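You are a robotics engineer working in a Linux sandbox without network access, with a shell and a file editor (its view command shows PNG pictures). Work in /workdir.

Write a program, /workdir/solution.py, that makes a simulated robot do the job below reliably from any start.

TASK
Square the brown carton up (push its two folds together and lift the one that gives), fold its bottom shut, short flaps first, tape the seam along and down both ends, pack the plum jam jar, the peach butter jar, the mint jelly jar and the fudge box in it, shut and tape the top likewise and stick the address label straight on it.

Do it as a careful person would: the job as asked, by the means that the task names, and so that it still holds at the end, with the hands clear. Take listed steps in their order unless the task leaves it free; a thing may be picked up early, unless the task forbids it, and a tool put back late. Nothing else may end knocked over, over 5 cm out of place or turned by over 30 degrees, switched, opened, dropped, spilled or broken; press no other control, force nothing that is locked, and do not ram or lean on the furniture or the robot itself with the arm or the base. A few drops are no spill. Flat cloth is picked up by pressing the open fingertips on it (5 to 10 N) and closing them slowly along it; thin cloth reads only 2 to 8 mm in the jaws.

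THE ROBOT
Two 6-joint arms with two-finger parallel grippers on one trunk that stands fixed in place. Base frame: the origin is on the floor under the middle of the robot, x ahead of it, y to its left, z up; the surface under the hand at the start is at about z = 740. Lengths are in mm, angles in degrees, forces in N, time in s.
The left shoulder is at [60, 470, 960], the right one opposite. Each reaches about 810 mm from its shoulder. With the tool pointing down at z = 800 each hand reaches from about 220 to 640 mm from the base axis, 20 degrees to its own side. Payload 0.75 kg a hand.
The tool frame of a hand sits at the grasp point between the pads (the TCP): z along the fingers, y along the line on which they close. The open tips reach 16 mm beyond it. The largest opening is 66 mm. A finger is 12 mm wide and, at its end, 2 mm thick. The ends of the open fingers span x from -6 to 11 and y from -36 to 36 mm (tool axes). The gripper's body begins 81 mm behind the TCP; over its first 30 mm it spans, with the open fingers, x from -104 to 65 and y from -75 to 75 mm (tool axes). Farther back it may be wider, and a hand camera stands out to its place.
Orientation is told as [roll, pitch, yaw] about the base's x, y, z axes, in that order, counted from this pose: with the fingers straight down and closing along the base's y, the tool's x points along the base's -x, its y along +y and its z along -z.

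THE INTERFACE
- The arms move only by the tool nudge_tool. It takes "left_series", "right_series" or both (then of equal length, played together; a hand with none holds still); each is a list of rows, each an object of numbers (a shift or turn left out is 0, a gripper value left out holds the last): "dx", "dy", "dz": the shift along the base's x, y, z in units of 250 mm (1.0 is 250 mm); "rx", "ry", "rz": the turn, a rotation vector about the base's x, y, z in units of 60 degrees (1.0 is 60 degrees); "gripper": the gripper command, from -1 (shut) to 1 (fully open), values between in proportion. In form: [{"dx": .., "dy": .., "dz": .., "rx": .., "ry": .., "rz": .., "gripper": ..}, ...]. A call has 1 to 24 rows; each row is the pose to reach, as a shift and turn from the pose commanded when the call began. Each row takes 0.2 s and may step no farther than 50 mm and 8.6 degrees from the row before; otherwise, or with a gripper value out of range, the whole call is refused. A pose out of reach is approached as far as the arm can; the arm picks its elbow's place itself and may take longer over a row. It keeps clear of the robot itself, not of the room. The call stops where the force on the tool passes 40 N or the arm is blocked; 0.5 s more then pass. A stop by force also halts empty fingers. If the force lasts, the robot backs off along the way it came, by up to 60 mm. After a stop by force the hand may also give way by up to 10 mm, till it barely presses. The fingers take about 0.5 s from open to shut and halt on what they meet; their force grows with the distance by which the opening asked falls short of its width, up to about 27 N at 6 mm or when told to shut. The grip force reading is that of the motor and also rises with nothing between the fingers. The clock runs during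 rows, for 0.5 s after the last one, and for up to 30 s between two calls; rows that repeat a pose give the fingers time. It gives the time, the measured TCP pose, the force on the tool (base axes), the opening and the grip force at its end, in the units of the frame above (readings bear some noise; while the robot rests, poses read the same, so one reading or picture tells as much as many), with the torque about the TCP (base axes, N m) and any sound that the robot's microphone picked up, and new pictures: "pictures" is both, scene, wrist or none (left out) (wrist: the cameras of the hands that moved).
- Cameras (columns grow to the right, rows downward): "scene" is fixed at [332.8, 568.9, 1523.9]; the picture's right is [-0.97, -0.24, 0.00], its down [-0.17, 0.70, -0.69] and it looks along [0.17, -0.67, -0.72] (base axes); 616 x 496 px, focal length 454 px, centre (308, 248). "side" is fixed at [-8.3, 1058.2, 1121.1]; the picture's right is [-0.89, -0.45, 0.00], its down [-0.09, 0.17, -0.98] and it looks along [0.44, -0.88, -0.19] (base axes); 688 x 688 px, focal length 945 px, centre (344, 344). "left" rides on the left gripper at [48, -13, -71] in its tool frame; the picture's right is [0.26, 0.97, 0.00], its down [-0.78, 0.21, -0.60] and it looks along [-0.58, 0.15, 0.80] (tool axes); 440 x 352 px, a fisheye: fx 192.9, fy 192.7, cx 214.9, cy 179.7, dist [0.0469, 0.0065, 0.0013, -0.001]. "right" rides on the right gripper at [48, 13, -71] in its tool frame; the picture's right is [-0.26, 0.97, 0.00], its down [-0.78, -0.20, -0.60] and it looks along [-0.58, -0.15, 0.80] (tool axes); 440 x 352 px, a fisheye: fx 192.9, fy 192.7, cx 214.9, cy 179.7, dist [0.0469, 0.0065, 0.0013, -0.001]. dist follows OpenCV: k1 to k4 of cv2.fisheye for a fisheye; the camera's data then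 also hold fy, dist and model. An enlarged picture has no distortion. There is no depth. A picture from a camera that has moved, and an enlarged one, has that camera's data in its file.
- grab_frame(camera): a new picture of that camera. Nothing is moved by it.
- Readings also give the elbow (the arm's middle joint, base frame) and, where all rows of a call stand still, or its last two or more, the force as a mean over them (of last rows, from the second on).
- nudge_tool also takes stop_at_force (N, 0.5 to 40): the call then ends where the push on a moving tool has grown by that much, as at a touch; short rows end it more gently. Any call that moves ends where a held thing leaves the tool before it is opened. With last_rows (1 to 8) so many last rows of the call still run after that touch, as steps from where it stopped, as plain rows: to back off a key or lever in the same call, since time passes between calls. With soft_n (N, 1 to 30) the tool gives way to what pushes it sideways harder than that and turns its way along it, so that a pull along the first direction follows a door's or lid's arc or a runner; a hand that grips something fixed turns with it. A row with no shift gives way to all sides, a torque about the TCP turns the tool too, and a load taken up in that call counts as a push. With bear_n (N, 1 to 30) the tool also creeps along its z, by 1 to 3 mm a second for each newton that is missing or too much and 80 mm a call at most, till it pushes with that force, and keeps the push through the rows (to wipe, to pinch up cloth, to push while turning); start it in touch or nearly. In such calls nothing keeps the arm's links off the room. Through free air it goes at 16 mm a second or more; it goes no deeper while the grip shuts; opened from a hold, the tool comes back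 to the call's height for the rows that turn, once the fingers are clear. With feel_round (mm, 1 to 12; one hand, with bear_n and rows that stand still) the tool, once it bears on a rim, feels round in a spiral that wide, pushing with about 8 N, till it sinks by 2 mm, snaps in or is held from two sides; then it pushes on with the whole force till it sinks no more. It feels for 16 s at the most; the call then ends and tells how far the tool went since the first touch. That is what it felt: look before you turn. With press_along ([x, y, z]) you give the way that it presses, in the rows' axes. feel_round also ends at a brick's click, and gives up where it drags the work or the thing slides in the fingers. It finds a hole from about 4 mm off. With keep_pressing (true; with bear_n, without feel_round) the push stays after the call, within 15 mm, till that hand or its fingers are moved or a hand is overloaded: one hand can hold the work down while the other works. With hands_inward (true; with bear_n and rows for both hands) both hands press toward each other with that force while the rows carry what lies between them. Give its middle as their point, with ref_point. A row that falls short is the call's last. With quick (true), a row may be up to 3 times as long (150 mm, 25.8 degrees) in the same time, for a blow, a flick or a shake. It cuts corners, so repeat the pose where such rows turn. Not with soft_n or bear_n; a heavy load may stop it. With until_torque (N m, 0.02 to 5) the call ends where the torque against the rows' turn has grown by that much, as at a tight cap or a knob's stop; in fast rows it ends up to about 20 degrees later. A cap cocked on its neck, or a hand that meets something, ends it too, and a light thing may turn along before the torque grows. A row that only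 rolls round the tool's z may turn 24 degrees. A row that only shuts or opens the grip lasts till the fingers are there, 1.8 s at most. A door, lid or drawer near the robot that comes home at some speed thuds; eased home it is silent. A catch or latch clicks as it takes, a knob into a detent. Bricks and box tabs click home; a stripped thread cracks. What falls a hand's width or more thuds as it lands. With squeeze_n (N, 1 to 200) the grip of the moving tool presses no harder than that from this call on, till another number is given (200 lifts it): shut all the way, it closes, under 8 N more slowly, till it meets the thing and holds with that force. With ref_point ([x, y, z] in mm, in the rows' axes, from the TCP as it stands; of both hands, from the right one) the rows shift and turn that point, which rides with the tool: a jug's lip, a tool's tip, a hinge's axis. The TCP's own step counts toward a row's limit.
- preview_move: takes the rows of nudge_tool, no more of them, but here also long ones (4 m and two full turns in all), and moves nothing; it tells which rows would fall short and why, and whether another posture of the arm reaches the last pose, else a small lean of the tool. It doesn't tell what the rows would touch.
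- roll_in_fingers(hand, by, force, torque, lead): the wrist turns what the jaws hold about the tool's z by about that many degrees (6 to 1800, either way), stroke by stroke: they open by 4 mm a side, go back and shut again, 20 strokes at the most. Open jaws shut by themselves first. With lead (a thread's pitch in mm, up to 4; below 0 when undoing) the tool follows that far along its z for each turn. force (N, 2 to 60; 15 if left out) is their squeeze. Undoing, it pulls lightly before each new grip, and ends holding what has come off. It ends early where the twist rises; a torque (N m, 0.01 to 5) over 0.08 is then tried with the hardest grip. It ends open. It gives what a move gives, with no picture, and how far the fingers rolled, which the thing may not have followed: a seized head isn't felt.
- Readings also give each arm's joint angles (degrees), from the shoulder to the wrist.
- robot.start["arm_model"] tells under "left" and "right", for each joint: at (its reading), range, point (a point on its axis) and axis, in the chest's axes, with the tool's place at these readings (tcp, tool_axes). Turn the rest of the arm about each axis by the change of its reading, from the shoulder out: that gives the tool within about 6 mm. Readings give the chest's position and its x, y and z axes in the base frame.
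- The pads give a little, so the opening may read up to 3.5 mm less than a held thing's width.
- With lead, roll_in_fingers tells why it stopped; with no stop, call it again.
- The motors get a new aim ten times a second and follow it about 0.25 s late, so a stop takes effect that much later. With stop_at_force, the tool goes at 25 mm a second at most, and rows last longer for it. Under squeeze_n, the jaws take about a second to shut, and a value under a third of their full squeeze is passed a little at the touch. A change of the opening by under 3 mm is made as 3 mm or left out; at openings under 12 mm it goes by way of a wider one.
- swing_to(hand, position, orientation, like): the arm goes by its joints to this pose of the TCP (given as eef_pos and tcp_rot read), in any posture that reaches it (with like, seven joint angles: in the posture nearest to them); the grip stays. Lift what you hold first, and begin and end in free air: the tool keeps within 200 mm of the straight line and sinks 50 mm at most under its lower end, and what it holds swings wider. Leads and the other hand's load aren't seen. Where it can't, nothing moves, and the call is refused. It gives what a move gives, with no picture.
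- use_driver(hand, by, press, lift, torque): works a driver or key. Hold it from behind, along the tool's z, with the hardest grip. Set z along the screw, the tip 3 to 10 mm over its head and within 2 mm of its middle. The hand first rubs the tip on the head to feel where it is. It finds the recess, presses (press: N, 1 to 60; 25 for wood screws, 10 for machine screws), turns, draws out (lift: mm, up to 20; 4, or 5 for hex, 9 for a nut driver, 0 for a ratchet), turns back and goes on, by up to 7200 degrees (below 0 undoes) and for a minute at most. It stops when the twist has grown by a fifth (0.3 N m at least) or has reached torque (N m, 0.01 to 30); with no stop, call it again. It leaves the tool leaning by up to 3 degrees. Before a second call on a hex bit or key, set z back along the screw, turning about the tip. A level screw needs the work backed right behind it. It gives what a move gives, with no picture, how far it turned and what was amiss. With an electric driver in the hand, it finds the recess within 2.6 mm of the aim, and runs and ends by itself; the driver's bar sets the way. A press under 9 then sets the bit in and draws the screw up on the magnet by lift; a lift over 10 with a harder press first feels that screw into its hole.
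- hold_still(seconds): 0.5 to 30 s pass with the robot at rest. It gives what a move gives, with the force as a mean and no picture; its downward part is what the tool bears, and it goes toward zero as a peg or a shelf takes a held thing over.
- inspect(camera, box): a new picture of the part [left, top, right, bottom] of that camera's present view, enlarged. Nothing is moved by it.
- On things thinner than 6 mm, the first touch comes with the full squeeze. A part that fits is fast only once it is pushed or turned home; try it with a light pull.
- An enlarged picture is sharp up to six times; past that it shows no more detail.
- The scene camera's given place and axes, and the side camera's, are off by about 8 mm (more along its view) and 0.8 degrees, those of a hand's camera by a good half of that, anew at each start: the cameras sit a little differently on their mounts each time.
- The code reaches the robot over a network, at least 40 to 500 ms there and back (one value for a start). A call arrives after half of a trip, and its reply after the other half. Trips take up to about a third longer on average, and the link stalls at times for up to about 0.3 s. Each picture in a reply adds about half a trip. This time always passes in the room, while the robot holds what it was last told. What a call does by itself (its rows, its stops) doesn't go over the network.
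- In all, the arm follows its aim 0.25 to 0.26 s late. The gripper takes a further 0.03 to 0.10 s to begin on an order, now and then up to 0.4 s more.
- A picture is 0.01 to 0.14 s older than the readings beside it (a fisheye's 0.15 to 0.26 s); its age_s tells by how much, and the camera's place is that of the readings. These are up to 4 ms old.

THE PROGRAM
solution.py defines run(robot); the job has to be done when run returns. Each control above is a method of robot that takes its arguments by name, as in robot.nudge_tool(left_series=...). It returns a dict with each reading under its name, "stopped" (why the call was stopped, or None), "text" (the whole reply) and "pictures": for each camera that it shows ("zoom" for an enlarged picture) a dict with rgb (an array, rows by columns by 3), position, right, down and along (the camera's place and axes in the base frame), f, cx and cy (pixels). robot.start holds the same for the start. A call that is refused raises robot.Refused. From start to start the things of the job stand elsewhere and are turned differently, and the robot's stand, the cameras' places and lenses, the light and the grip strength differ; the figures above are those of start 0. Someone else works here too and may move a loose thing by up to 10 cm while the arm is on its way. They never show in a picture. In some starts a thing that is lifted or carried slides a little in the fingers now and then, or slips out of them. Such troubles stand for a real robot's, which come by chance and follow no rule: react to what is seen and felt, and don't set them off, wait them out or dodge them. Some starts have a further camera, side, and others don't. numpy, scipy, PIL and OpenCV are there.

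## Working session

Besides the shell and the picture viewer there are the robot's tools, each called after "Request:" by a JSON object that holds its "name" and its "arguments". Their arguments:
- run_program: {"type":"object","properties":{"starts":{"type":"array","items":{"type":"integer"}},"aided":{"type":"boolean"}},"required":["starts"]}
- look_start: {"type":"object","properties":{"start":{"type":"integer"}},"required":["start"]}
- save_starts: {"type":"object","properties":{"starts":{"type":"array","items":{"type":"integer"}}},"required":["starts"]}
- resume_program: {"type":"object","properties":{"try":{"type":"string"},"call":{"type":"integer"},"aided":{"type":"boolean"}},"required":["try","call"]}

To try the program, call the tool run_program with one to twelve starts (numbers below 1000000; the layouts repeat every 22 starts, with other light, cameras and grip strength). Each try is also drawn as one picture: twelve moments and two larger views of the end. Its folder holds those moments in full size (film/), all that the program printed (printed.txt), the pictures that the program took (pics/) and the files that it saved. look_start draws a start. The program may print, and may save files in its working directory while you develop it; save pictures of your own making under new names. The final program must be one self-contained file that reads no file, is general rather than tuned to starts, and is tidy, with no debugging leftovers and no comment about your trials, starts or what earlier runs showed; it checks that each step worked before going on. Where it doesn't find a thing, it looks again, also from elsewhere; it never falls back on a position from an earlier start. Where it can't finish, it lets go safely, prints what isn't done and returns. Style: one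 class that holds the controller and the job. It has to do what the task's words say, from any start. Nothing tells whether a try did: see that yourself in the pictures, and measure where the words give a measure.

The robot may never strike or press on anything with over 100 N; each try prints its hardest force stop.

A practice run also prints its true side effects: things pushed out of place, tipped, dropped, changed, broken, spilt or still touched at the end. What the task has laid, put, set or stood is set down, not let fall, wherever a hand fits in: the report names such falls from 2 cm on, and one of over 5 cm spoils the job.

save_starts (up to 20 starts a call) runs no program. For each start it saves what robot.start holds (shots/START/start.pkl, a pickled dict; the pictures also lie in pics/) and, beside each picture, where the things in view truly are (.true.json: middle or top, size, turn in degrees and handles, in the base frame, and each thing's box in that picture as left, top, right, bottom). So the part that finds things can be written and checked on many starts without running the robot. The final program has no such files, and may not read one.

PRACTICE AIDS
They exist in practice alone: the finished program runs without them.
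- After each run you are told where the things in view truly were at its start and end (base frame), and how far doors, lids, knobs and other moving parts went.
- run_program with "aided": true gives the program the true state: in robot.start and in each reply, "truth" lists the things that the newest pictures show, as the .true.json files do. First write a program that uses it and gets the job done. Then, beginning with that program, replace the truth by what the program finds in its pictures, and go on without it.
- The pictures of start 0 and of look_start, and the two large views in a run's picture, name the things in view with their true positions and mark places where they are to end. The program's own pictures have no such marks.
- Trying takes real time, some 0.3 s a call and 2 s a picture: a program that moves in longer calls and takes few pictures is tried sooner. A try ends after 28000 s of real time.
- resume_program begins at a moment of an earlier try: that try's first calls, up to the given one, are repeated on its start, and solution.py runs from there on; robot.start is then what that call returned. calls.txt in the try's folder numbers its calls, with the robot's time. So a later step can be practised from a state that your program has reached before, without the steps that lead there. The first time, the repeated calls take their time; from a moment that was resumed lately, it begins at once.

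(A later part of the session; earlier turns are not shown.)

Request:
{"name": "run_program", "arguments": {"starts": [252,253,254,255,256,257,258,259,260,261,262,263]}}

```text
start 252: the program ran to its end; ended at 1043 s after 630 calls; force stops 0; side effects: none; picture: runs/131_start252/film.png
truly, at the start (base frame, mm): brown carton middle [425.0, 117.0, 742.0], turned -95.0 degrees; plum jam jar middle [531.0, 321.0, 773.0], turned 68.0 degrees; brown carton inside top [383.0, 120.0, 816.0], turned -95.0 degrees; peach butter jar middle [379.0, 308.0, 773.0], turned -78.0 degrees; mint jelly jar middle [706.0, -194.0, 773.0], turned -50.0 degrees; fudge box middle [404.0, -459.0, 760.0], turned 36.0 degrees; address label middle [384.0, 447.0, 815.0], turned -103.0 degrees; brown carton right bottom flap middle [330.0, -48.0, 744.0], turned to -0.0 degrees (shut 90.0, open 0.0); brown carton back bottom flap middle [329.0, -21.0, 751.0], turned to 0.0 degrees (shut 90.0, open 0.0); brown carton right wall middle [411.0, -55.0, 744.0], turned to 2.0 degrees (shut 90.0, open 0.0); brown carton back wall middle [414.0, -28.0, 751.0], turned to 178.0 degrees (shut 90.0, open 0.0); red tape gun middle [439.0, -213.0, 769.0], turned 6.0 degrees; brown carton right top flap middle [492.0, -62.0, 744.0], turned to -0.0 degrees (shut 90.0, open 0.0); brown carton back top flap middle [498.0, -35.0, 751.0], turned to 0.0 degrees (shut 90.0, open 0.0); label feeder middle [409.0, 441.0, 777.0], turned -103.0 degrees; brown carton front bottom flap middle [341.0, 124.0, 742.0], turned to 0.0 degrees (shut 90.0, open 0.0)
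truly, at the end (base frame, mm): brown carton middle [380.0, -70.0, 790.0], turned 155.0 degrees; plum jam jar middle [341.0, -13.0, 780.0], turned -61.0 degrees; brown carton inside top [411.0, -3.0, 748.0], turned 155.0 degrees; peach butter jar middle [455.0, -66.0, 780.0], turned 166.0 degrees; mint jelly jar middle [373.0, 57.0, 780.0], turned 46.0 degrees; address label middle [423.0, 23.0, 840.0], turned -116.0 degrees; brown carton right top flap middle [352.0, 25.0, 834.0], turned to 89.8 degrees (shut 90.0, open 0.0); brown carton front top flap middle [395.0, -37.0, 838.0], turned to 90.2 degrees (shut 90.0, open 0.0); brown carton back top flap middle [427.0, 31.0, 838.0], turned to 89.6 degrees (shut 90.0, open 0.0); brown carton right wall middle [319.0, 40.0, 790.0], turned to 89.8 degrees (shut 90.0, open 0.0); brown carton left top flap middle [470.0, -31.0, 834.0], turned to 89.8 degrees (shut 90.0, open 0.0); brown carton back wall middle [442.0, 64.0, 790.0], turned to 90.2 degrees (shut 90.0, open 0.0); red tape gun middle [440.0, -208.0, 769.0], turned 5.0 degrees; brown carton right bottom flap middle [352.0, 25.0, 745.0], turned to 89.7 degrees (shut 90.0, open 0.0); brown carton left wall middle [503.0, -46.0, 790.0], turned to 89.8 degrees (shut 90.0, open 0.0); brown carton front bottom flap middle [395.0, -37.0, 742.0], turned to 90.0 degrees (shut 90.0, open 0.0)
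truly, parts that move: brown carton right bottom flap turns from 90 (shut) to 0 (open) degrees: -0 at the start, -0.8 to 171.9 on the way, 89.7 at the end; brown carton back bottom flap turns from 90 (shut) to 0 (open) degrees: 0 at the start, -0.2 to 90.5 on the way, 90 at the end; brown carton right wall turns from 90 (shut) to 0 (open) degrees: 2 at the start, 2 to 135 on the way, 89.8 at the end; brown carton back wall turns from 90 (shut) to 0 (open) degrees: 178 at the start, 45 to 178 on the way, 90.2 at the end; brown carton right top flap turns from 90 (shut) to 0 (open) degrees: -0 at the start, -0 to 100.6 on the way, 89.8 at the end; brown carton back top flap turns from 90 (shut) to 0 (open) degrees: 0 at the start, -0.3 to 90.6 on the way, 89.6 at the end; brown carton front bottom flap turns from 90 (shut) to 0 (open) degrees: 0 at the start, 0 to 91.2 on the way, 90 at the end; brown carton left bottom flap turns from 90 (shut) to 0 (open) degrees: 0 at the start, -0.3 to 167.9 on the way, 89.7 at the end
The carton is packed, taped and labelled.

start 253: the program ran to its end; ended at 951 s after 579 calls; force stops 0; side effects: none; picture: runs/131_start253/film.png
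truly, at the start (base frame, mm): brown carton middle [384.0, 72.0, 742.0], turned -79.0 degrees; plum jam jar middle [597.0, 365.0, 773.0], turned -34.0 degrees; brown carton inside top [343.0, 65.0, 816.0], turned -79.0 degrees; peach butter jar middle [431.0, 476.0, 773.0], turned -103.0 degrees; mint jelly jar middle [459.0, -510.0, 773.0], turned 74.0 degrees; fudge box middle [681.0, -314.0, 760.0], turned 71.0 degrees; address label middle [359.0, 278.0, 815.0], turned -85.0 degrees; brown carton back bottom flap middle [327.0, -86.0, 751.0], turned to 0.0 degrees (shut 90.0, open 0.0); brown carton right bottom flap middle [336.0, -112.0, 744.0], turned to -0.0 degrees (shut 90.0, open 0.0); brown carton back wall middle [411.0, -70.0, 751.0], turned to 178.0 degrees (shut 90.0, open 0.0); label feeder middle [385.0, 280.0, 777.0], turned -85.0 degrees; brown carton back top flap middle [494.0, -54.0, 751.0], turned to 0.0 degrees (shut 90.0, open 0.0); brown carton front bottom flap middle [301.0, 57.0, 742.0], turned to 0.0 degrees (shut 90.0, open 0.0); brown carton right top flap middle [496.0, -82.0, 744.0], turned to -0.0 degrees (shut 90.0, open 0.0); brown carton left bottom flap middle [299.0, 85.0, 748.0], turned to 0.0 degrees (shut 90.0, open 0.0); brown carton left wall middle [379.0, 100.0, 748.0], turned to 2.0 degrees (shut 90.0, open 0.0)
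truly, at the end (base frame, mm): brown carton middle [374.0, -68.0, 790.0], turned 155.0 degrees; plum jam jar middle [337.0, -13.0, 780.0], turned -163.0 degrees; brown carton inside top [405.0, 0.0, 748.0], turned 155.0 degrees; peach butter jar middle [445.0, -59.0, 780.0], turned 126.0 degrees; mint jelly jar middle [364.0, 63.0, 780.0], turned -118.0 degrees; fudge box middle [422.0, 22.0, 765.0], turned 66.0 degrees; address label middle [416.0, 25.0, 840.0], turned -115.0 degrees; brown carton right top flap middle [345.0, 28.0, 834.0], turned to 89.8 degrees (shut 90.0, open 0.0); brown carton front top flap middle [390.0, -34.0, 838.0], turned to 90.1 degrees (shut 90.0, open 0.0); brown carton back top flap middle [418.0, 35.0, 838.0], turned to 90.0 degrees (shut 90.0, open 0.0); brown carton right wall middle [312.0, 43.0, 790.0], turned to 88.8 degrees (shut 90.0, open 0.0); brown carton left top flap middle [463.0, -27.0, 834.0], turned to 89.8 degrees (shut 90.0, open 0.0); brown carton back wall middle [434.0, 68.0, 790.0], turned to 91.2 degrees (shut 90.0, open 0.0); label feeder middle [385.0, 280.0, 777.0], turned -85.0 degrees; brown carton left wall middle [497.0, -42.0, 790.0], turned to 88.8 degrees (shut 90.0, open 0.0); brown carton back bottom flap middle [418.0, 35.0, 742.0], turned to 90.0 degrees (shut 90.0, open 0.0)
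truly, parts that move: brown carton back bottom flap turns from 90 (shut) to 0 (open) degrees: 0 at the start, -0.6 to 90.7 on the way, 90 at the end; brown carton right bottom flap turns from 90 (shut) to 0 (open) degrees: -0 at the start, -1.8 to 172 on the way, 89.7 at the end; brown carton back wall turns from 90 (shut) to 0 (open) degrees: 178 at the start, 45 to 178 on the way, 91.2 at the end; brown carton back top flap turns from 90 (shut) to 0 (open) degrees: 0 at the start, -2.4 to 90.5 on the way, 90 at the end; brown carton front bottom flap turns from 90 (shut) to 0 (open) degrees: 0 at the start, 0 to 91 on the way, 90 at the end; brown carton right top flap turns from 90 (shut) to 0 (open) degrees: -0 at the start, -0 to 94.1 on the way, 89.8 at the end; brown carton left bottom flap turns from 90 (shut) to 0 (open) degrees: 0 at the start, 0 to 164.4 on the way, 89.7 at the end; brown carton left wall turns from 90 (shut) to 0 (open) degrees: 2 at the start, 2 to 135 on the way, 88.8 at the end
The carton is packed, taped and labelled.

start 254: the program ran to its end; ended at 1104 s after 651 calls; force stops 0; side effects: none; picture: runs/131_start254/film.png
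truly, at the start (base frame, mm): brown carton middle [443.0, 7.0, 742.0], turned -71.0 degrees; plum jam jar middle [650.0, -94.0, 773.0], turned -150.0 degrees; brown carton inside top [404.0, -7.0, 816.0], turned -71.0 degrees; peach butter jar middle [694.0, 172.0, 773.0], turned -123.0 degrees; mint jelly jar middle [748.0, -460.0, 773.0], turned -147.0 degrees; fudge box middle [527.0, -538.0, 760.0], turned -96.0 degrees; address label middle [458.0, 337.0, 815.0], turned -96.0 degrees; brown carton left bottom flap middle [358.0, 6.0, 748.0], turned to 0.0 degrees (shut 90.0, open 0.0); brown carton left wall middle [434.0, 33.0, 748.0], turned to 2.0 degrees (shut 90.0, open 0.0); brown carton front bottom flap middle [363.0, -21.0, 742.0], turned to 0.0 degrees (shut 90.0, open 0.0); brown carton left top flap middle [511.0, 60.0, 748.0], turned to 0.0 degrees (shut 90.0, open 0.0); brown carton back bottom flap middle [412.0, -158.0, 751.0], turned to 0.0 degrees (shut 90.0, open 0.0); brown carton front top flap middle [524.0, 36.0, 742.0], turned to 0.0 degrees (shut 90.0, open 0.0); label feeder middle [484.0, 335.0, 777.0], turned -96.0 degrees; brown carton back wall middle [492.0, -129.0, 751.0], turned to 178.0 degrees (shut 90.0, open 0.0); red tape gun middle [489.0, -363.0, 769.0], turned 6.0 degrees
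truly, at the end (base frame, mm): brown carton middle [388.0, -80.0, 790.0], turned 155.0 degrees; plum jam jar middle [374.0, 53.0, 780.0], turned -45.0 degrees; brown carton inside top [420.0, -13.0, 748.0], turned 155.0 degrees; peach butter jar middle [348.0, -24.0, 780.0], turned 93.0 degrees; mint jelly jar middle [499.0, -6.0, 780.0], turned -92.0 degrees; fudge box middle [429.0, 8.0, 763.0], turned -115.0 degrees; address label middle [430.0, 10.0, 840.0], turned -116.0 degrees; brown carton right top flap middle [360.0, 16.0, 834.0], turned to 89.8 degrees (shut 90.0, open 0.0); brown carton front top flap middle [404.0, -47.0, 838.0], turned to 90.1 degrees (shut 90.0, open 0.0); brown carton back top flap middle [433.0, 22.0, 838.0], turned to 90.0 degrees (shut 90.0, open 0.0); brown carton right wall middle [327.0, 32.0, 790.0], turned to 88.6 degrees (shut 90.0, open 0.0); brown carton left top flap middle [477.0, -41.0, 834.0], turned to 89.8 degrees (shut 90.0, open 0.0); brown carton back wall middle [449.0, 56.0, 790.0], turned to 91.4 degrees (shut 90.0, open 0.0); brown carton left wall middle [511.0, -56.0, 790.0], turned to 88.6 degrees (shut 90.0, open 0.0); brown carton front bottom flap middle [404.0, -47.0, 742.0], turned to 90.0 degrees (shut 90.0, open 0.0); brown carton back bottom flap middle [433.0, 22.0, 742.0], turned to 90.0 degrees (shut 90.0, open 0.0)
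truly, parts that move: brown carton left bottom flap turns from 90 (shut) to 0 (open) degrees: 0 at the start, 0 to 161 on the way, 89.7 at the end; brown carton left wall turns from 90 (shut) to 0 (open) degrees: 2 at the start, 2 to 135 on the way, 88.6 at the end; brown carton front bottom flap turns from 90 (shut) to 0 (open) degrees: 0 at the start, 0 to 90.9 on the way, 90 at the end; brown carton left top flap turns from 90 (shut) to 0 (open) degrees: 0 at the start, 0 to 93 on the way, 89.8 at the end; brown carton back bottom flap turns from 90 (shut) to 0 (open) degrees: 0 at the start, 0 to 90.5 on the way, 90 at the end; brown carton front top flap turns from 90 (shut) to 0 (open) degrees: 0 at the start, -0.4 to 90.4 on the way, 90.1 at the end; brown carton back wall turns from 90 (shut) to 0 (open) degrees: 178 at the start, 45 to 178 on the way, 91.4 at the end; brown carton back top flap turns from 90 (shut) to 0 (open) degrees: 0 at the start, -1.5 to 90.5 on the way, 90 at the end
The carton is packed, taped and labelled.

start 255: the program ran to its end; ended at 1082 s after 640 calls; force stops 0; side effects: none; picture: runs/131_start255/film.png
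truly, at the start (base frame, mm): brown carton middle [501.0, 161.0, 742.0], turned -92.0 degrees; plum jam jar middle [507.0, 366.0, 773.0], turned -42.0 degrees; brown carton inside top [459.0, 162.0, 816.0], turned -92.0 degrees; peach butter jar middle [634.0, 317.0, 773.0], turned -69.0 degrees; mint jelly jar middle [664.0, -345.0, 773.0], turned -157.0 degrees; fudge box middle [563.0, -383.0, 760.0], turned 175.0 degrees; address label middle [365.0, 430.0, 815.0], turned -90.0 degrees; brown carton left bottom flap middle [421.0, 191.0, 748.0], turned to 0.0 degrees (shut 90.0, open 0.0); brown carton front bottom flap middle [416.0, 163.0, 742.0], turned to 0.0 degrees (shut 90.0, open 0.0); brown carton back bottom flap middle [412.0, 19.0, 751.0], turned to 0.0 degrees (shut 90.0, open 0.0); brown carton left wall middle [502.0, 188.0, 748.0], turned to 2.0 degrees (shut 90.0, open 0.0); label feeder middle [391.0, 430.0, 777.0], turned -90.0 degrees; red tape gun middle [439.0, -213.0, 769.0], turned 6.0 degrees; brown carton back wall middle [497.0, 16.0, 751.0], turned to 178.0 degrees (shut 90.0, open 0.0); brown carton left top flap middle [583.0, 186.0, 748.0], turned to 0.0 degrees (shut 90.0, open 0.0); brown carton front top flap middle [586.0, 158.0, 742.0], turned to 0.0 degrees (shut 90.0, open 0.0)
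truly, at the end (base frame, mm): brown carton middle [381.0, -77.0, 790.0], turned 155.0 degrees; plum jam jar middle [346.0, -19.0, 780.0], turned 175.0 degrees; brown carton inside top [412.0, -9.0, 748.0], turned 155.0 degrees; peach butter jar middle [448.0, -71.0, 780.0], turned -164.0 degrees; mint jelly jar middle [373.0, 52.0, 780.0], turned -60.0 degrees; fudge box middle [425.0, 10.0, 763.0], turned -115.0 degrees; address label middle [423.0, 15.0, 840.0], turned -115.0 degrees; brown carton right top flap middle [354.0, 19.0, 834.0], turned to 89.8 degrees (shut 90.0, open 0.0); brown carton front top flap middle [396.0, -43.0, 838.0], turned to 90.1 degrees (shut 90.0, open 0.0); brown carton back top flap middle [428.0, 25.0, 838.0], turned to 90.1 degrees (shut 90.0, open 0.0); brown carton right wall middle [320.0, 34.0, 790.0], turned to 89.8 degrees (shut 90.0, open 0.0); brown carton left top flap middle [471.0, -37.0, 834.0], turned to 89.8 degrees (shut 90.0, open 0.0); brown carton back wall middle [444.0, 58.0, 790.0], turned to 90.2 degrees (shut 90.0, open 0.0); red tape gun middle [436.0, -208.0, 769.0], turned 6.0 degrees; brown carton left wall middle [504.0, -53.0, 790.0], turned to 89.8 degrees (shut 90.0, open 0.0); brown carton front bottom flap middle [396.0, -43.0, 742.0], turned to 90.0 degrees (shut 90.0, open 0.0)
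truly, parts that move: brown carton left bottom flap turns from 90 (shut) to 0 (open) degrees: 0 at the start, 0 to 166.7 on the way, 89.7 at the end; brown carton front bottom flap turns from 90 (shut) to 0 (open) degrees: 0 at the start, 0 to 91.4 on the way, 90 at the end; brown carton back bottom flap turns from 90 (shut) to 0 (open) degrees: 0 at the start, 0 to 90.9 on the way, 90 at the end; brown carton left wall turns from 90 (shut) to 0 (open) degrees: 2 at the start, 2 to 135 on the way, 89.8 at the end; brown carton back wall turns from 90 (shut) to 0 (open) degrees: 178 at the start, 45 to 178 on the way, 90.2 at the end; brown carton left top flap turns from 90 (shut) to 0 (open) degrees: 0 at the start, 0 to 95.3 on the way, 89.8 at the end; brown carton front top flap turns from 90 (shut) to 0 (open) degrees: 0 at the start, -0.2 to 90.3 on the way, 90.1 at the end; brown carton back top flap turns from 90 (shut) to 0 (open) degrees: 0 at the start, -2.1 to 90.6 on the way, 90.1 at the end
The carton is packed, taped and labelled.

start 256: the program ran to its end; ended at 1244 s after 671 calls; force stops 0; side effects: none; picture: runs/131_start256/film.png
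truly, at the start (base frame, mm): brown carton middle [386.0, 21.0, 742.0], turned 20.0 degrees; plum jam jar middle [642.0, 171.0, 773.0], turned -117.0 degrees; brown carton inside top [400.0, -19.0, 816.0], turned 20.0 degrees; peach butter jar middle [588.0, 284.0, 773.0], turned 141.0 degrees; mint jelly jar middle [664.0, -423.0, 773.0], turned -89.0 degrees; fudge box middle [474.0, -163.0, 760.0], turned 59.0 degrees; address label middle [354.0, 247.0, 815.0], turned -72.0 degrees; brown carton left bottom flap middle [387.0, -65.0, 748.0], turned to 0.0 degrees (shut 90.0, open 0.0); brown carton front bottom flap middle [415.0, -59.0, 742.0], turned to 0.0 degrees (shut 90.0, open 0.0); red tape gun middle [439.0, -313.0, 769.0], turned 6.0 degrees; brown carton left wall middle [360.0, 11.0, 748.0], turned to 2.0 degrees (shut 90.0, open 0.0); brown carton left top flap middle [332.0, 88.0, 748.0], turned to 0.0 degrees (shut 90.0, open 0.0); brown carton front top flap middle [357.0, 101.0, 742.0], turned to 0.0 degrees (shut 90.0, open 0.0); brown carton back bottom flap middle [551.0, -10.0, 751.0], turned to 0.0 degrees (shut 90.0, open 0.0); brown carton back wall middle [522.0, 70.0, 751.0], turned to 178.0 degrees (shut 90.0, open 0.0)
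truly, at the end (base frame, mm): brown carton middle [379.0, -88.0, 790.0], turned 153.0 degrees; plum jam jar middle [347.0, -31.0, 780.0], turned 82.0 degrees; brown carton inside top [413.0, -22.0, 748.0], turned 153.0 degrees; peach butter jar middle [452.0, -83.0, 780.0], turned 67.0 degrees; mint jelly jar middle [376.0, 40.0, 780.0], turned 34.0 degrees; fudge box middle [429.0, -1.0, 765.0], turned 63.0 degrees; address label middle [428.0, 7.0, 840.0], turned -116.0 degrees; brown carton right top flap middle [354.0, 10.0, 834.0], turned to 89.8 degrees (shut 90.0, open 0.0); brown carton front top flap middle [396.0, -55.0, 838.0], turned to 90.1 degrees (shut 90.0, open 0.0); brown carton back top flap middle [427.0, 13.0, 838.0], turned to 89.9 degrees (shut 90.0, open 0.0); brown carton left top flap middle [469.0, -51.0, 834.0], turned to 89.8 degrees (shut 90.0, open 0.0); brown carton right wall middle [321.0, 26.0, 790.0], turned to 88.4 degrees (shut 90.0, open 0.0); brown carton back wall middle [444.0, 46.0, 790.0], turned to 91.6 degrees (shut 90.0, open 0.0); label feeder middle [379.0, 255.0, 777.0], turned -72.0 degrees; brown carton left wall middle [502.0, -67.0, 790.0], turned to 88.4 degrees (shut 90.0, open 0.0); brown carton front bottom flap middle [396.0, -55.0, 742.0], turned to 90.0 degrees (shut 90.0, open 0.0)
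truly, parts that move: brown carton left bottom flap turns from 90 (shut) to 0 (open) degrees: 0 at the start, -0.4 to 167 on the way, 89.7 at the end; brown carton front bottom flap turns from 90 (shut) to 0 (open) degrees: 0 at the start, 0 to 91.1 on the way, 90 at the end; brown carton left wall turns from 90 (shut) to 0 (open) degrees: 2 at the start, 2 to 135 on the way, 88.4 at the end; brown carton left top flap turns from 90 (shut) to 0 (open) degrees: 0 at the start, 0 to 95.6 on the way, 89.8 at the end; brown carton front top flap turns from 90 (shut) to 0 (open) degrees: 0 at the start, -1.1 to 90.4 on the way, 90.1 at the end; brown carton back bottom flap turns from 90 (shut) to 0 (open) degrees: 0 at the start, -0.9 to 90.5 on the way, 90 at the end; brown carton back wall turns from 90 (shut) to 0 (open) degrees: 178 at the start, 45 to 178 on the way, 91.6 at the end; brown carton back top flap turns from 90 (shut) to 0 (open) degrees: 0 at the start, -1.8 to 90.6 on the way, 89.9 at the end
The carton is packed, taped and labelled.

start 257: the program ran to its end; ended at 1133 s after 636 calls; force stops 0; side effects: none; picture: runs/131_start257/film.png
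truly, at the start (base frame, mm): brown carton middle [475.0, -2.0, 742.0], turned -109.0 degrees; plum jam jar middle [561.0, 210.0, 773.0], turned 69.0 degrees; brown carton inside top [435.0, 12.0, 816.0], turned -109.0 degrees; peach butter jar middle [651.0, -87.0, 773.0], turned -65.0 degrees; mint jelly jar middle [329.0, -549.0, 773.0], turned -86.0 degrees; fudge box middle [643.0, -213.0, 760.0], turned 41.0 degrees; address label middle [326.0, 241.0, 815.0], turned -86.0 degrees; label feeder middle [352.0, 243.0, 777.0], turned -86.0 degrees; brown carton left bottom flap middle [407.0, 50.0, 748.0], turned to 0.0 degrees (shut 90.0, open 0.0); brown carton back bottom flap middle [348.0, -112.0, 751.0], turned to 0.0 degrees (shut 90.0, open 0.0); brown carton front bottom flap middle [394.0, 25.0, 742.0], turned to 0.0 degrees (shut 90.0, open 0.0); brown carton right bottom flap middle [343.0, -139.0, 744.0], turned to -0.0 degrees (shut 90.0, open 0.0); brown carton back wall middle [429.0, -139.0, 751.0], turned to 178.0 degrees (shut 90.0, open 0.0); brown carton left wall middle [484.0, 25.0, 748.0], turned to 2.0 degrees (shut 90.0, open 0.0); brown carton back top flap middle [510.0, -166.0, 751.0], turned to 0.0 degrees (shut 90.0, open 0.0); brown carton left top flap middle [561.0, -1.0, 748.0], turned to 0.0 degrees (shut 90.0, open 0.0)
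truly, at the end (base frame, mm): brown carton middle [374.0, -93.0, 790.0], turned 158.0 degrees; plum jam jar middle [330.0, -39.0, 780.0], turned -85.0 degrees; peach butter jar middle [355.0, 37.0, 780.0], turned 17.0 degrees; mint jelly jar middle [482.0, -15.0, 780.0], turned -150.0 degrees; fudge box middle [410.0, -3.0, 763.0], turned 67.0 degrees; address label middle [413.0, 2.0, 840.0], turned -112.0 degrees; brown carton right top flap middle [341.0, 1.0, 834.0], turned to 89.8 degrees (shut 90.0, open 0.0); brown carton front top flap middle [388.0, -59.0, 838.0], turned to 90.1 degrees (shut 90.0, open 0.0); brown carton back top flap middle [415.0, 11.0, 838.0], turned to 89.6 degrees (shut 90.0, open 0.0); brown carton left top flap middle [461.0, -49.0, 834.0], turned to 89.8 degrees (shut 90.0, open 0.0); brown carton right wall middle [307.0, 14.0, 790.0], turned to 89.3 degrees (shut 90.0, open 0.0); brown carton back wall middle [428.0, 45.0, 790.0], turned to 90.7 degrees (shut 90.0, open 0.0); label feeder middle [356.0, 247.0, 777.0], turned -81.0 degrees; brown carton right bottom flap middle [341.0, 1.0, 745.0], turned to 89.7 degrees (shut 90.0, open 0.0); brown carton left wall middle [496.0, -62.0, 790.0], turned to 89.3 degrees (shut 90.0, open 0.0); brown carton front bottom flap middle [388.0, -59.0, 742.0], turned to 90.0 degrees (shut 90.0, open 0.0)
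truly, parts that move: brown carton left bottom flap turns from 90 (shut) to 0 (open) degrees: 0 at the start, -0.3 to 162.3 on the way, 89.7 at the end; brown carton back bottom flap turns from 90 (shut) to 0 (open) degrees: 0 at the start, -0.2 to 90.5 on the way, 90 at the end; brown carton front bottom flap turns from 90 (shut) to 0 (open) degrees: 0 at the start, 0 to 90.8 on the way, 90 at the end; brown carton right bottom flap turns from 90 (shut) to 0 (open) degrees: -0 at the start, -0.5 to 156.2 on the way, 89.7 at the end; brown carton back wall turns from 90 (shut) to 0 (open) degrees: 178 at the start, 45 to 178 on the way, 90.7 at the end; brown carton left wall turns from 90 (shut) to 0 (open) degrees: 2 at the start, 2 to 135 on the way, 89.3 at the end; brown carton back top flap turns from 90 (shut) to 0 (open) degrees: 0 at the start, -0.8 to 90.5 on the way, 89.6 at the end; brown carton left top flap turns from 90 (shut) to 0 (open) degrees: 0 at the start, 0 to 93.1 on the way, 89.8 at the end
The carton is packed, taped and labelled.

start 258: the program ran to its end; ended at 1093 s after 604 calls; force stops 0; side effects: none; picture: runs/131_start258/film.png
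truly, at the start (base frame, mm): brown carton middle [395.0, 25.0, 742.0], turned -91.0 degrees; plum jam jar middle [688.0, 231.0, 773.0], turned -163.0 degrees; brown carton inside top [353.0, 26.0, 816.0], turned -91.0 degrees; peach butter jar middle [439.0, 236.0, 773.0], turned -159.0 degrees; mint jelly jar middle [648.0, -356.0, 773.0], turned 7.0 degrees; fudge box middle [615.0, -144.0, 760.0], turned -161.0 degrees; address label middle [492.0, 388.0, 815.0], turned -77.0 degrees; brown carton back bottom flap middle [307.0, -118.0, 751.0], turned to 0.0 degrees (shut 90.0, open 0.0); brown carton back wall middle [392.0, -120.0, 751.0], turned to 178.0 degrees (shut 90.0, open 0.0); brown carton front bottom flap middle [310.0, 27.0, 742.0], turned to 0.0 degrees (shut 90.0, open 0.0); brown carton left bottom flap middle [314.0, 54.0, 748.0], turned to 0.0 degrees (shut 90.0, open 0.0); brown carton left wall middle [395.0, 53.0, 748.0], turned to 2.0 degrees (shut 90.0, open 0.0); brown carton back top flap middle [477.0, -121.0, 751.0], turned to 0.0 degrees (shut 90.0, open 0.0); brown carton front top flap middle [480.0, 24.0, 742.0], turned to 0.0 degrees (shut 90.0, open 0.0); brown carton left top flap middle [476.0, 51.0, 748.0], turned to 0.0 degrees (shut 90.0, open 0.0); red tape gun middle [439.0, -313.0, 769.0], turned 6.0 degrees
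truly, at the end (base frame, mm): brown carton middle [383.0, -72.0, 790.0], turned 155.0 degrees; plum jam jar middle [345.0, -14.0, 780.0], turned 52.0 degrees; brown carton inside top [413.0, -4.0, 748.0], turned 155.0 degrees; peach butter jar middle [453.0, -63.0, 780.0], turned 131.0 degrees; mint jelly jar middle [370.0, 60.0, 780.0], turned 26.0 degrees; fudge box middle [426.0, 15.0, 763.0], turned -114.0 degrees; address label middle [424.0, 22.0, 840.0], turned -115.0 degrees; brown carton right top flap middle [353.0, 24.0, 834.0], turned to 89.8 degrees (shut 90.0, open 0.0); brown carton front top flap middle [398.0, -38.0, 838.0], turned to 90.1 degrees (shut 90.0, open 0.0); brown carton back top flap middle [426.0, 31.0, 838.0], turned to 89.9 degrees (shut 90.0, open 0.0); brown carton right wall middle [319.0, 39.0, 790.0], turned to 88.7 degrees (shut 90.0, open 0.0); brown carton left top flap middle [471.0, -31.0, 834.0], turned to 89.8 degrees (shut 90.0, open 0.0); brown carton back wall middle [441.0, 65.0, 790.0], turned to 91.3 degrees (shut 90.0, open 0.0); brown carton left wall middle [505.0, -45.0, 790.0], turned to 88.7 degrees (shut 90.0, open 0.0); brown carton front bottom flap middle [398.0, -38.0, 742.0], turned to 90.0 degrees (shut 90.0, open 0.0); brown carton back bottom flap middle [426.0, 31.0, 742.0], turned to 90.0 degrees (shut 90.0, open 0.0)
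truly, parts that move: brown carton back bottom flap turns from 90 (shut) to 0 (open) degrees: 0 at the start, -0.1 to 90.6 on the way, 90 at the end; brown carton back wall turns from 90 (shut) to 0 (open) degrees: 178 at the start, 45 to 178 on the way, 91.3 at the end; brown carton front bottom flap turns from 90 (shut) to 0 (open) degrees: 0 at the start, 0 to 91 on the way, 90 at the end; brown carton left bottom flap turns from 90 (shut) to 0 (open) degrees: 0 at the start, -0.9 to 161.7 on the way, 89.7 at the end; brown carton left wall turns from 90 (shut) to 0 (open) degrees: 2 at the start, 2 to 135 on the way, 88.7 at the end; brown carton back top flap turns from 90 (shut) to 0 (open) degrees: 0 at the start, -1.9 to 90.5 on the way, 89.9 at the end; brown carton front top flap turns from 90 (shut) to 0 (open) degrees: 0 at the start, -0.5 to 90.4 on the way, 90.1 at the end; brown carton left top flap turns from 90 (shut) to 0 (open) degrees: 0 at the start, 0 to 96 on the way, 89.8 at the end
The carton is packed, taped and labelled.

start 259: the program ran to its end; ended at 1009 s after 643 calls; force stops 0; side effects: none; picture: runs/131_start259/film.png
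truly, at the start (base frame, mm): brown carton middle [416.0, -11.0, 742.0], turned -99.0 degrees; plum jam jar middle [640.0, 378.0, 773.0], turned 106.0 degrees; brown carton inside top [374.0, -4.0, 816.0], turned -99.0 degrees; peach butter jar middle [503.0, 162.0, 773.0], turned 83.0 degrees; mint jelly jar middle [651.0, -199.0, 773.0], turned 123.0 degrees; fudge box middle [685.0, -422.0, 760.0], turned 43.0 degrees; address label middle [403.0, 290.0, 815.0], turned -95.0 degrees; label feeder middle [429.0, 288.0, 777.0], turned -95.0 degrees; brown carton left bottom flap middle [340.0, 29.0, 748.0], turned to 0.0 degrees (shut 90.0, open 0.0); brown carton left wall middle [420.0, 16.0, 748.0], turned to 2.0 degrees (shut 90.0, open 0.0); brown carton front bottom flap middle [332.0, 3.0, 742.0], turned to 0.0 degrees (shut 90.0, open 0.0); brown carton left top flap middle [500.0, 3.0, 748.0], turned to 0.0 degrees (shut 90.0, open 0.0); brown carton front top flap middle [499.0, -25.0, 742.0], turned to 0.0 degrees (shut 90.0, open 0.0); red tape gun middle [439.0, -363.0, 769.0], turned 6.0 degrees
truly, at the end (base frame, mm): brown carton middle [379.0, -76.0, 790.0], turned 155.0 degrees; plum jam jar middle [346.0, -18.0, 780.0], turned -54.0 degrees; brown carton inside top [411.0, -9.0, 748.0], turned 155.0 degrees; peach butter jar middle [448.0, -68.0, 780.0], turned 155.0 degrees; mint jelly jar middle [372.0, 53.0, 780.0], turned -157.0 degrees; fudge box middle [422.0, 11.0, 763.0], turned 65.0 degrees; address label middle [421.0, 20.0, 840.0], turned -115.0 degrees; brown carton right top flap middle [351.0, 21.0, 834.0], turned to 89.8 degrees (shut 90.0, open 0.0); brown carton front top flap middle [395.0, -42.0, 838.0], turned to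 90.2 degrees (shut 90.0, open 0.0); brown carton back top flap middle [424.0, 27.0, 838.0], turned to 89.7 degrees (shut 90.0, open 0.0); brown carton right wall middle [318.0, 36.0, 790.0], turned to 88.5 degrees (shut 90.0, open 0.0); brown carton left top flap middle [468.0, -36.0, 834.0], turned to 89.8 degrees (shut 90.0, open 0.0); brown carton back wall middle [440.0, 60.0, 790.0], turned to 91.5 degrees (shut 90.0, open 0.0); label feeder middle [429.0, 288.0, 777.0], turned -95.0 degrees; brown carton left wall middle [502.0, -52.0, 790.0], turned to 88.5 degrees (shut 90.0, open 0.0); brown carton front bottom flap middle [395.0, -42.0, 742.0], turned to 90.0 degrees (shut 90.0, open 0.0)
truly, parts that move: brown carton left bottom flap turns from 90 (shut) to 0 (open) degrees: 0 at the start, -0.8 to 167.6 on the way, 89.7 at the end; brown carton left wall turns from 90 (shut) to 0 (open) degrees: 2 at the start, 2 to 135 on the way, 88.5 at the end; brown carton front bottom flap turns from 90 (shut) to 0 (open) degrees: 0 at the start, 0 to 91.1 on the way, 90 at the end; brown carton left top flap turns from 90 (shut) to 0 (open) degrees: 0 at the start, 0 to 94.1 on the way, 89.8 at the end; brown carton front top flap turns from 90 (shut) to 0 (open) degrees: 0 at the start, -0.4 to 90.4 on the way, 90.2 at the end; brown carton right top flap turns from 90 (shut) to 0 (open) degrees: -0 at the start, -0 to 93.6 on the way, 89.8 at the end; brown carton right wall turns from 90 (shut) to 0 (open) degrees: 2 at the start, 2 to 135 on the way, 88.5 at the end; brown carton back top flap turns from 90 (shut) to 0 (open) degrees: 0 at the start, -1.2 to 90.5 on the way, 89.7 at the end
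The carton is packed, taped and labelled.

start 260: the program ran to its end; ended at 929 s after 566 calls; force stops 0; side effects: none; picture: runs/131_start260/film.png
truly, at the start (base frame, mm): brown carton middle [369.0, -97.0, 742.0], turned -62.0 degrees; plum jam jar middle [616.0, -104.0, 773.0], turned -114.0 degrees; brown carton inside top [332.0, -117.0, 816.0], turned -62.0 degrees; peach butter jar middle [512.0, 355.0, 773.0], turned 9.0 degrees; mint jelly jar middle [433.0, -595.0, 773.0], turned 84.0 degrees; fudge box middle [649.0, -278.0, 760.0], turned 35.0 degrees; address label middle [453.0, 209.0, 815.0], turned -119.0 degrees; red tape gun middle [439.0, -413.0, 769.0], turned 6.0 degrees; label feeder middle [476.0, 196.0, 777.0], turned -119.0 degrees; brown carton left top flap middle [428.0, -35.0, 748.0], turned to 0.0 degrees (shut 90.0, open 0.0); brown carton left wall middle [356.0, -73.0, 748.0], turned to 2.0 degrees (shut 90.0, open 0.0); brown carton back bottom flap middle [363.0, -265.0, 751.0], turned to 0.0 degrees (shut 90.0, open 0.0); brown carton front top flap middle [444.0, -57.0, 742.0], turned to 0.0 degrees (shut 90.0, open 0.0); brown carton back wall middle [438.0, -225.0, 751.0], turned to 178.0 degrees (shut 90.0, open 0.0); brown carton left bottom flap middle [285.0, -111.0, 748.0], turned to 0.0 degrees (shut 90.0, open 0.0); brown carton right top flap middle [522.0, -211.0, 744.0], turned to -0.0 degrees (shut 90.0, open 0.0)
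truly, at the end (base frame, mm): brown carton middle [383.0, -110.0, 790.0], turned 159.0 degrees; plum jam jar middle [365.0, 19.0, 780.0], turned -65.0 degrees; brown carton inside top [410.0, -40.0, 748.0], turned 159.0 degrees; peach butter jar middle [350.0, -52.0, 780.0], turned -114.0 degrees; mint jelly jar middle [487.0, -29.0, 780.0], turned 84.0 degrees; fudge box middle [419.0, -20.0, 763.0], turned 68.0 degrees; address label middle [418.0, -13.0, 840.0], turned -111.0 degrees; brown carton front top flap middle [396.0, -75.0, 838.0], turned to 90.1 degrees (shut 90.0, open 0.0); brown carton right top flap middle [348.0, -15.0, 834.0], turned to 89.8 degrees (shut 90.0, open 0.0); brown carton back top flap middle [420.0, -4.0, 838.0], turned to 89.7 degrees (shut 90.0, open 0.0); brown carton left top flap middle [469.0, -64.0, 834.0], turned to 89.8 degrees (shut 90.0, open 0.0); brown carton right wall middle [313.0, -3.0, 790.0], turned to 88.5 degrees (shut 90.0, open 0.0); brown carton back wall middle [434.0, 30.0, 790.0], turned to 91.5 degrees (shut 90.0, open 0.0); label feeder middle [474.0, 207.0, 777.0], turned -127.0 degrees; brown carton left wall middle [503.0, -76.0, 790.0], turned to 88.5 degrees (shut 90.0, open 0.0); brown carton front bottom flap middle [396.0, -75.0, 742.0], turned to 90.0 degrees (shut 90.0, open 0.0)
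truly, parts that move: brown carton left top flap turns from 90 (shut) to 0 (open) degrees: 0 at the start, 0 to 93.4 on the way, 89.8 at the end; brown carton left wall turns from 90 (shut) to 0 (open) degrees: 2 at the start, 2 to 135 on the way, 88.5 at the end; brown carton back bottom flap turns from 90 (shut) to 0 (open) degrees: 0 at the start, -0.2 to 90.9 on the way, 90 at the end; brown carton front top flap turns from 90 (shut) to 0 (open) degrees: 0 at the start, -0.6 to 90.3 on the way, 90.1 at the end; brown carton back wall turns from 90 (shut) to 0 (open) degrees: 178 at the start, 45 to 178 on the way, 91.5 at the end; brown carton left bottom flap turns from 90 (shut) to 0 (open) degrees: 0 at the start, 0 to 167.1 on the way, 89.7 at the end; brown carton right top flap turns from 90 (shut) to 0 (open) degrees: -0 at the start, -2.8 to 93.4 on the way, 89.8 at the end; brown carton back top flap turns from 90 (shut) to 0 (open) degrees: 0 at the start, -2.2 to 90.5 on the way, 89.7 at the end
The carton is packed, taped and labelled.

start 261: the program ran to its end; ended at 956 s after 611 calls; force stops 0; side effects: none; picture: runs/131_start261/film.png
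truly, at the start (base frame, mm): brown carton middle [401.0, 107.0, 742.0], turned -75.0 degrees; plum jam jar middle [608.0, 142.0, 773.0], turned 15.0 degrees; brown carton inside top [361.0, 96.0, 816.0], turned -75.0 degrees; peach butter jar middle [497.0, 286.0, 773.0], turned -42.0 degrees; mint jelly jar middle [686.0, -239.0, 773.0], turned 56.0 degrees; fudge box middle [423.0, -390.0, 760.0], turned 13.0 degrees; address label middle [453.0, 482.0, 815.0], turned -127.0 degrees; brown carton back bottom flap middle [357.0, -55.0, 751.0], turned to 0.0 degrees (shut 90.0, open 0.0); brown carton back wall middle [439.0, -33.0, 751.0], turned to 178.0 degrees (shut 90.0, open 0.0); brown carton front bottom flap middle [319.0, 85.0, 742.0], turned to 0.0 degrees (shut 90.0, open 0.0); red tape gun middle [439.0, -213.0, 769.0], turned 6.0 degrees; brown carton left bottom flap middle [316.0, 113.0, 748.0], turned to 0.0 degrees (shut 90.0, open 0.0); brown carton back top flap middle [521.0, -11.0, 751.0], turned to 0.0 degrees (shut 90.0, open 0.0); brown carton left wall middle [394.0, 134.0, 748.0], turned to 2.0 degrees (shut 90.0, open 0.0); brown carton left top flap middle [473.0, 155.0, 748.0], turned to 0.0 degrees (shut 90.0, open 0.0); brown carton front top flap middle [484.0, 129.0, 742.0], turned to 0.0 degrees (shut 90.0, open 0.0)
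truly, at the end (base frame, mm): brown carton middle [381.0, -73.0, 790.0], turned 156.0 degrees; plum jam jar middle [345.0, -18.0, 780.0], turned -118.0 degrees; brown carton inside top [412.0, -5.0, 748.0], turned 156.0 degrees; peach butter jar middle [452.0, -64.0, 780.0], turned -127.0 degrees; mint jelly jar middle [367.0, 58.0, 780.0], turned 151.0 degrees; fudge box middle [424.0, 15.0, 763.0], turned -114.0 degrees; address label middle [422.0, 19.0, 840.0], turned -114.0 degrees; brown carton front top flap middle [396.0, -39.0, 838.0], turned to 90.2 degrees (shut 90.0, open 0.0); brown carton right top flap middle [351.0, 23.0, 834.0], turned to 90.0 degrees (shut 90.0, open 0.0); brown carton back top flap middle [425.0, 30.0, 838.0], turned to 90.3 degrees (shut 90.0, open 0.0); brown carton left top flap middle [469.0, -32.0, 834.0], turned to 90.0 degrees (shut 90.0, open 0.0); brown carton right wall middle [318.0, 38.0, 790.0], turned to 88.9 degrees (shut 90.0, open 0.0); brown carton back wall middle [440.0, 64.0, 790.0], turned to 91.1 degrees (shut 90.0, open 0.0); red tape gun middle [438.0, -210.0, 769.0], turned 10.0 degrees; brown carton left wall middle [503.0, -46.0, 790.0], turned to 88.9 degrees (shut 90.0, open 0.0); brown carton back bottom flap middle [425.0, 30.0, 742.0], turned to 90.0 degrees (shut 90.0, open 0.0)
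truly, parts that move: brown carton back bottom flap turns from 90 (shut) to 0 (open) degrees: 0 at the start, 0 to 90.7 on the way, 90 at the end; brown carton back wall turns from 90 (shut) to 0 (open) degrees: 178 at the start, 45 to 178 on the way, 91.1 at the end; brown carton front bottom flap turns from 90 (shut) to 0 (open) degrees: 0 at the start, 0 to 91 on the way, 90 at the end; brown carton left bottom flap turns from 90 (shut) to 0 (open) degrees: 0 at the start, -0.1 to 169.3 on the way, 89.7 at the end; brown carton back top flap turns from 90 (shut) to 0 (open) degrees: 0 at the start, -1.6 to 90.6 on the way, 90.3 at the end; brown carton left wall turns from 90 (shut) to 0 (open) degrees: 2 at the start, 2 to 135 on the way, 88.9 at the end; brown carton left top flap turns from 90 (shut) to 0 (open) degrees: 0 at the start, 0 to 94.9 on the way, 90 at the end; brown carton front top flap turns from 90 (shut) to 0 (open) degrees: 0 at the start, -0.2 to 90.3 on the way, 90.2 at the end
The carton is packed, taped and labelled.

start 262: the program ran to its end; ended at 1289 s after 644 calls; force stops 0; side effects: none; picture: runs/131_start262/film.png
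truly, at the start (base frame, mm): brown carton middle [451.0, 50.0, 742.0], turned -91.0 degrees; plum jam jar middle [598.0, 195.0, 773.0], turned -175.0 degrees; brown carton inside top [409.0, 50.0, 816.0], turned -91.0 degrees; peach butter jar middle [598.0, 282.0, 773.0], turned 41.0 degrees; mint jelly jar middle [662.0, -90.0, 773.0], turned 76.0 degrees; fudge box middle [493.0, -469.0, 760.0], turned 102.0 degrees; address label middle [423.0, 294.0, 815.0], turned -85.0 degrees; brown carton back bottom flap middle [365.0, -94.0, 751.0], turned to 0.0 degrees (shut 90.0, open 0.0); brown carton back wall middle [450.0, -95.0, 751.0], turned to 178.0 degrees (shut 90.0, open 0.0); brown carton front bottom flap middle [366.0, 50.0, 742.0], turned to 0.0 degrees (shut 90.0, open 0.0); red tape gun middle [439.0, -263.0, 769.0], turned 6.0 degrees; brown carton left bottom flap middle [370.0, 78.0, 748.0], turned to 0.0 degrees (shut 90.0, open 0.0); brown carton back top flap middle [535.0, -96.0, 751.0], turned to 0.0 degrees (shut 90.0, open 0.0); brown carton right top flap middle [531.0, -124.0, 744.0], turned to -0.0 degrees (shut 90.0, open 0.0); brown carton left wall middle [451.0, 77.0, 748.0], turned to 2.0 degrees (shut 90.0, open 0.0); brown carton front top flap middle [536.0, 49.0, 742.0], turned to 0.0 degrees (shut 90.0, open 0.0)
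truly, at the end (base frame, mm): brown carton middle [380.0, -77.0, 790.0], turned 158.0 degrees; plum jam jar middle [335.0, -23.0, 780.0], turned 74.0 degrees; brown carton inside top [409.0, -9.0, 748.0], turned 158.0 degrees; peach butter jar middle [454.0, -73.0, 780.0], turned 49.0 degrees; mint jelly jar middle [367.0, 53.0, 780.0], turned 175.0 degrees; fudge box middle [422.0, 8.0, 765.0], turned 68.0 degrees; address label middle [420.0, 16.0, 840.0], turned -113.0 degrees; brown carton right top flap middle [349.0, 16.0, 834.0], turned to 89.8 degrees (shut 90.0, open 0.0); brown carton front top flap middle [394.0, -43.0, 838.0], turned to 90.1 degrees (shut 90.0, open 0.0); brown carton back top flap middle [423.0, 26.0, 838.0], turned to 90.1 degrees (shut 90.0, open 0.0); brown carton right wall middle [315.0, 30.0, 790.0], turned to 90.0 degrees (shut 90.0, open 0.0); brown carton left top flap middle [469.0, -33.0, 834.0], turned to 89.8 degrees (shut 90.0, open 0.0); brown carton back wall middle [437.0, 60.0, 790.0], turned to 90.0 degrees (shut 90.0, open 0.0); red tape gun middle [441.0, -253.0, 769.0], turned 8.0 degrees; brown carton left wall middle [503.0, -47.0, 790.0], turned to 90.0 degrees (shut 90.0, open 0.0); label feeder middle [448.0, 297.0, 777.0], turned -85.0 degrees
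truly, parts that move: brown carton back bottom flap turns from 90 (shut) to 0 (open) degrees: 0 at the start, -0.2 to 90.3 on the way, 90 at the end; brown carton back wall turns from 90 (shut) to 0 (open) degrees: 178 at the start, 45 to 178 on the way, 90 at the end; brown carton front bottom flap turns from 90 (shut) to 0 (open) degrees: 0 at the start, 0 to 90.7 on the way, 90 at the end; brown carton left bottom flap turns from 90 (shut) to 0 (open) degrees: 0 at the start, -1.2 to 155.7 on the way, 89.7 at the end; brown carton back top flap turns from 90 (shut) to 0 (open) degrees: 0 at the start, -0.7 to 90.5 on the way, 90.1 at the end; brown carton right top flap turns from 90 (shut) to 0 (open) degrees: -0 at the start, -0 to 93.6 on the way, 89.8 at the end; brown carton left wall turns from 90 (shut) to 0 (open) degrees: 2 at the start, 2 to 135 on the way, 90 at the end; brown carton front top flap turns from 90 (shut) to 0 (open) degrees: 0 at the start, -0.7 to 90.3 on the way, 90.1 at the end
The carton is packed, taped and labelled.

start 263: the program ran to its end; ended at 1248 s after 677 calls; force stops 0; side effects: none; picture: runs/131_start263/film.png
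truly, at the start (base frame, mm): brown carton middle [415.0, 132.0, 742.0], turned -90.0 degrees; plum jam jar middle [630.0, 59.0, 773.0], turned -81.0 degrees; brown carton inside top [373.0, 132.0, 816.0], turned -90.0 degrees; peach butter jar middle [623.0, 299.0, 773.0], turned -121.0 degrees; mint jelly jar middle [518.0, -406.0, 773.0], turned 36.0 degrees; fudge box middle [658.0, -238.0, 760.0], turned 30.0 degrees; address label middle [365.0, 430.0, 815.0], turned -90.0 degrees; brown carton left wall middle [415.0, 160.0, 748.0], turned to 2.0 degrees (shut 90.0, open 0.0); brown carton left bottom flap middle [334.0, 160.0, 748.0], turned to 0.0 degrees (shut 90.0, open 0.0); brown carton left top flap middle [496.0, 160.0, 748.0], turned to 0.0 degrees (shut 90.0, open 0.0); brown carton front bottom flap middle [330.0, 132.0, 742.0], turned to 0.0 degrees (shut 90.0, open 0.0); label feeder middle [391.0, 430.0, 777.0], turned -90.0 degrees; brown carton front top flap middle [500.0, 132.0, 742.0], turned to 0.0 degrees (shut 90.0, open 0.0); brown carton back bottom flap middle [330.0, -12.0, 751.0], turned to 0.0 degrees (shut 90.0, open 0.0); brown carton back wall middle [415.0, -12.0, 751.0], turned to 178.0 degrees (shut 90.0, open 0.0); brown carton back top flap middle [500.0, -12.0, 751.0], turned to 0.0 degrees (shut 90.0, open 0.0)
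truly, at the end (base frame, mm): brown carton middle [381.0, -73.0, 790.0], turned 155.0 degrees; plum jam jar middle [347.0, -18.0, 780.0], turned 144.0 degrees; brown carton inside top [412.0, -6.0, 748.0], turned 155.0 degrees; peach butter jar middle [455.0, -66.0, 780.0], turned -159.0 degrees; mint jelly jar middle [371.0, 59.0, 780.0], turned 176.0 degrees; fudge box middle [425.0, 12.0, 763.0], turned 67.0 degrees; address label middle [422.0, 21.0, 840.0], turned -116.0 degrees; brown carton right top flap middle [352.0, 23.0, 834.0], turned to 89.8 degrees (shut 90.0, open 0.0); brown carton front top flap middle [397.0, -39.0, 838.0], turned to 90.1 degrees (shut 90.0, open 0.0); brown carton back top flap middle [425.0, 30.0, 838.0], turned to 90.1 degrees (shut 90.0, open 0.0); brown carton right wall middle [319.0, 38.0, 790.0], turned to 88.8 degrees (shut 90.0, open 0.0); brown carton left top flap middle [470.0, -33.0, 834.0], turned to 89.8 degrees (shut 90.0, open 0.0); brown carton back wall middle [441.0, 63.0, 790.0], turned to 91.2 degrees (shut 90.0, open 0.0); red tape gun middle [440.0, -210.0, 769.0], turned 2.0 degrees; brown carton left wall middle [504.0, -47.0, 790.0], turned to 88.8 degrees (shut 90.0, open 0.0); brown carton front bottom flap middle [397.0, -39.0, 742.0], turned to 90.0 degrees (shut 90.0, open 0.0)
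truly, parts that move: brown carton left wall turns from 90 (shut) to 0 (open) degrees: 2 at the start, 2 to 135 on the way, 88.8 at the end; brown carton left bottom flap turns from 90 (shut) to 0 (open) degrees: 0 at the start, 0 to 172 on the way, 89.7 at the end; brown carton left top flap turns from 90 (shut) to 0 (open) degrees: 0 at the start, 0 to 90.2 on the way, 89.8 at the end; brown carton front bottom flap turns from 90 (shut) to 0 (open) degrees: 0 at the start, 0 to 91.3 on the way, 90 at the end; brown carton front top flap turns from 90 (shut) to 0 (open) degrees: 0 at the start, -0.7 to 90.3 on the way, 90.1 at the end; brown carton back bottom flap turns from 90 (shut) to 0 (open) degrees: 0 at the start, -0.1 to 90.9 on the way, 90 at the end; brown carton back wall turns from 90 (shut) to 0 (open) degrees: 178 at the start, 45 to 178 on the way, 91.2 at the end; brown carton back top flap turns from 90 (shut) to 0 (open) degrees: 0 at the start, -1.6 to 90.4 on the way, 90.1 at the end
The carton is packed, taped and labelled.
```

```bash
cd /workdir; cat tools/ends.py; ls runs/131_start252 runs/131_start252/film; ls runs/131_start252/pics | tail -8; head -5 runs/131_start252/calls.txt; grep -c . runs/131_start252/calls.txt
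```

```text
# usage: ends.py RUN : crops of the carton from the last scene frame and last hand views of each start
import sys,glob,json,numpy as np
from PIL import Image, ImageDraw
run=int(sys.argv[1]); ims=[]
for d in sorted(glob.glob('/workdir/runs/%03d_start*'%run),key=lambda d:int(d.split('start')[1])):
    if sys.argv[2:] and d.split('start')[1] not in sys.argv[2:]: continue
    t=Image.new('RGB',(510,170)); f=sorted(glob.glob(d+'/film/*.png'))[-1]
    def crop(f,p,half):
        j=json.load(open(f[:-3]+'json') if '/pics/' in f else open(d+'/pics/000_scene.json'))
        v=np.array(p)-j['position']; x,y,z=(v@np.array(j[k]) for k in('right','down','along')); r=np.hypot(x,y)
        if j.get('model')=='fisheye': th=np.arctan2(r,z); s=j['f']*th*(1+.047*th*th)/r; h=j['f']*half/np.linalg.norm(v)*1.05
        else: s=j['f']/z; h=j['f']*half/z
        m=Image.open(f).convert('RGB'); k=m.size[0]/(2*j['cx']) if j.get('model')!='fisheye' else 1
        u,w=(j['cx']+s*x)*k,(j['cy']+s*y)*k; h*=k
        return m.crop((int(u-h),int(w-h),int(u+h),int(w+h))).resize((170,170),Image.LANCZOS)
    t.paste(crop(f,(410,0,800),150),(0,0))
    for i,s in enumerate(('left','right')): t.paste(crop(sorted(glob.glob(d+'/pics/*_%s.png'%s))[-1],(410,0,800),150),(170*(i+1),0))
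    ImageDraw.Draw(t).text((3,3),d.split('start')[1],fill=(255,0,0)); ims.append(t)
o=Image.new('RGB',(1530,170*((len(ims)+2)//3)))
for i,m in enumerate(ims): o.paste(m,(i%3*510,i//3*170))
o.save('/workdir/view/a.jpg',quality=90)
runs/131_start252:
calls.txt
film
film.png
pics
printed.txt
solution.py

runs/131_start252/film:
00_0s.png
01_35s.png
02_72s.png
03_108s.png
04_186s.png
05_260s.png
06_326s.png
07_455s.png
08_622s.png
09_768s.png
10_901s.png
11_1043s.png
654_left.json
654_left.png
658_left.json
658_left.png
683_left.json
683_left.png
685_right.json
685_right.png
1 1.4 s swing_to
2 3.2 s swing_to
3 5.6 s swing_to
4 6.8 s hold_still
5 7.0 s grab_frame
630
```

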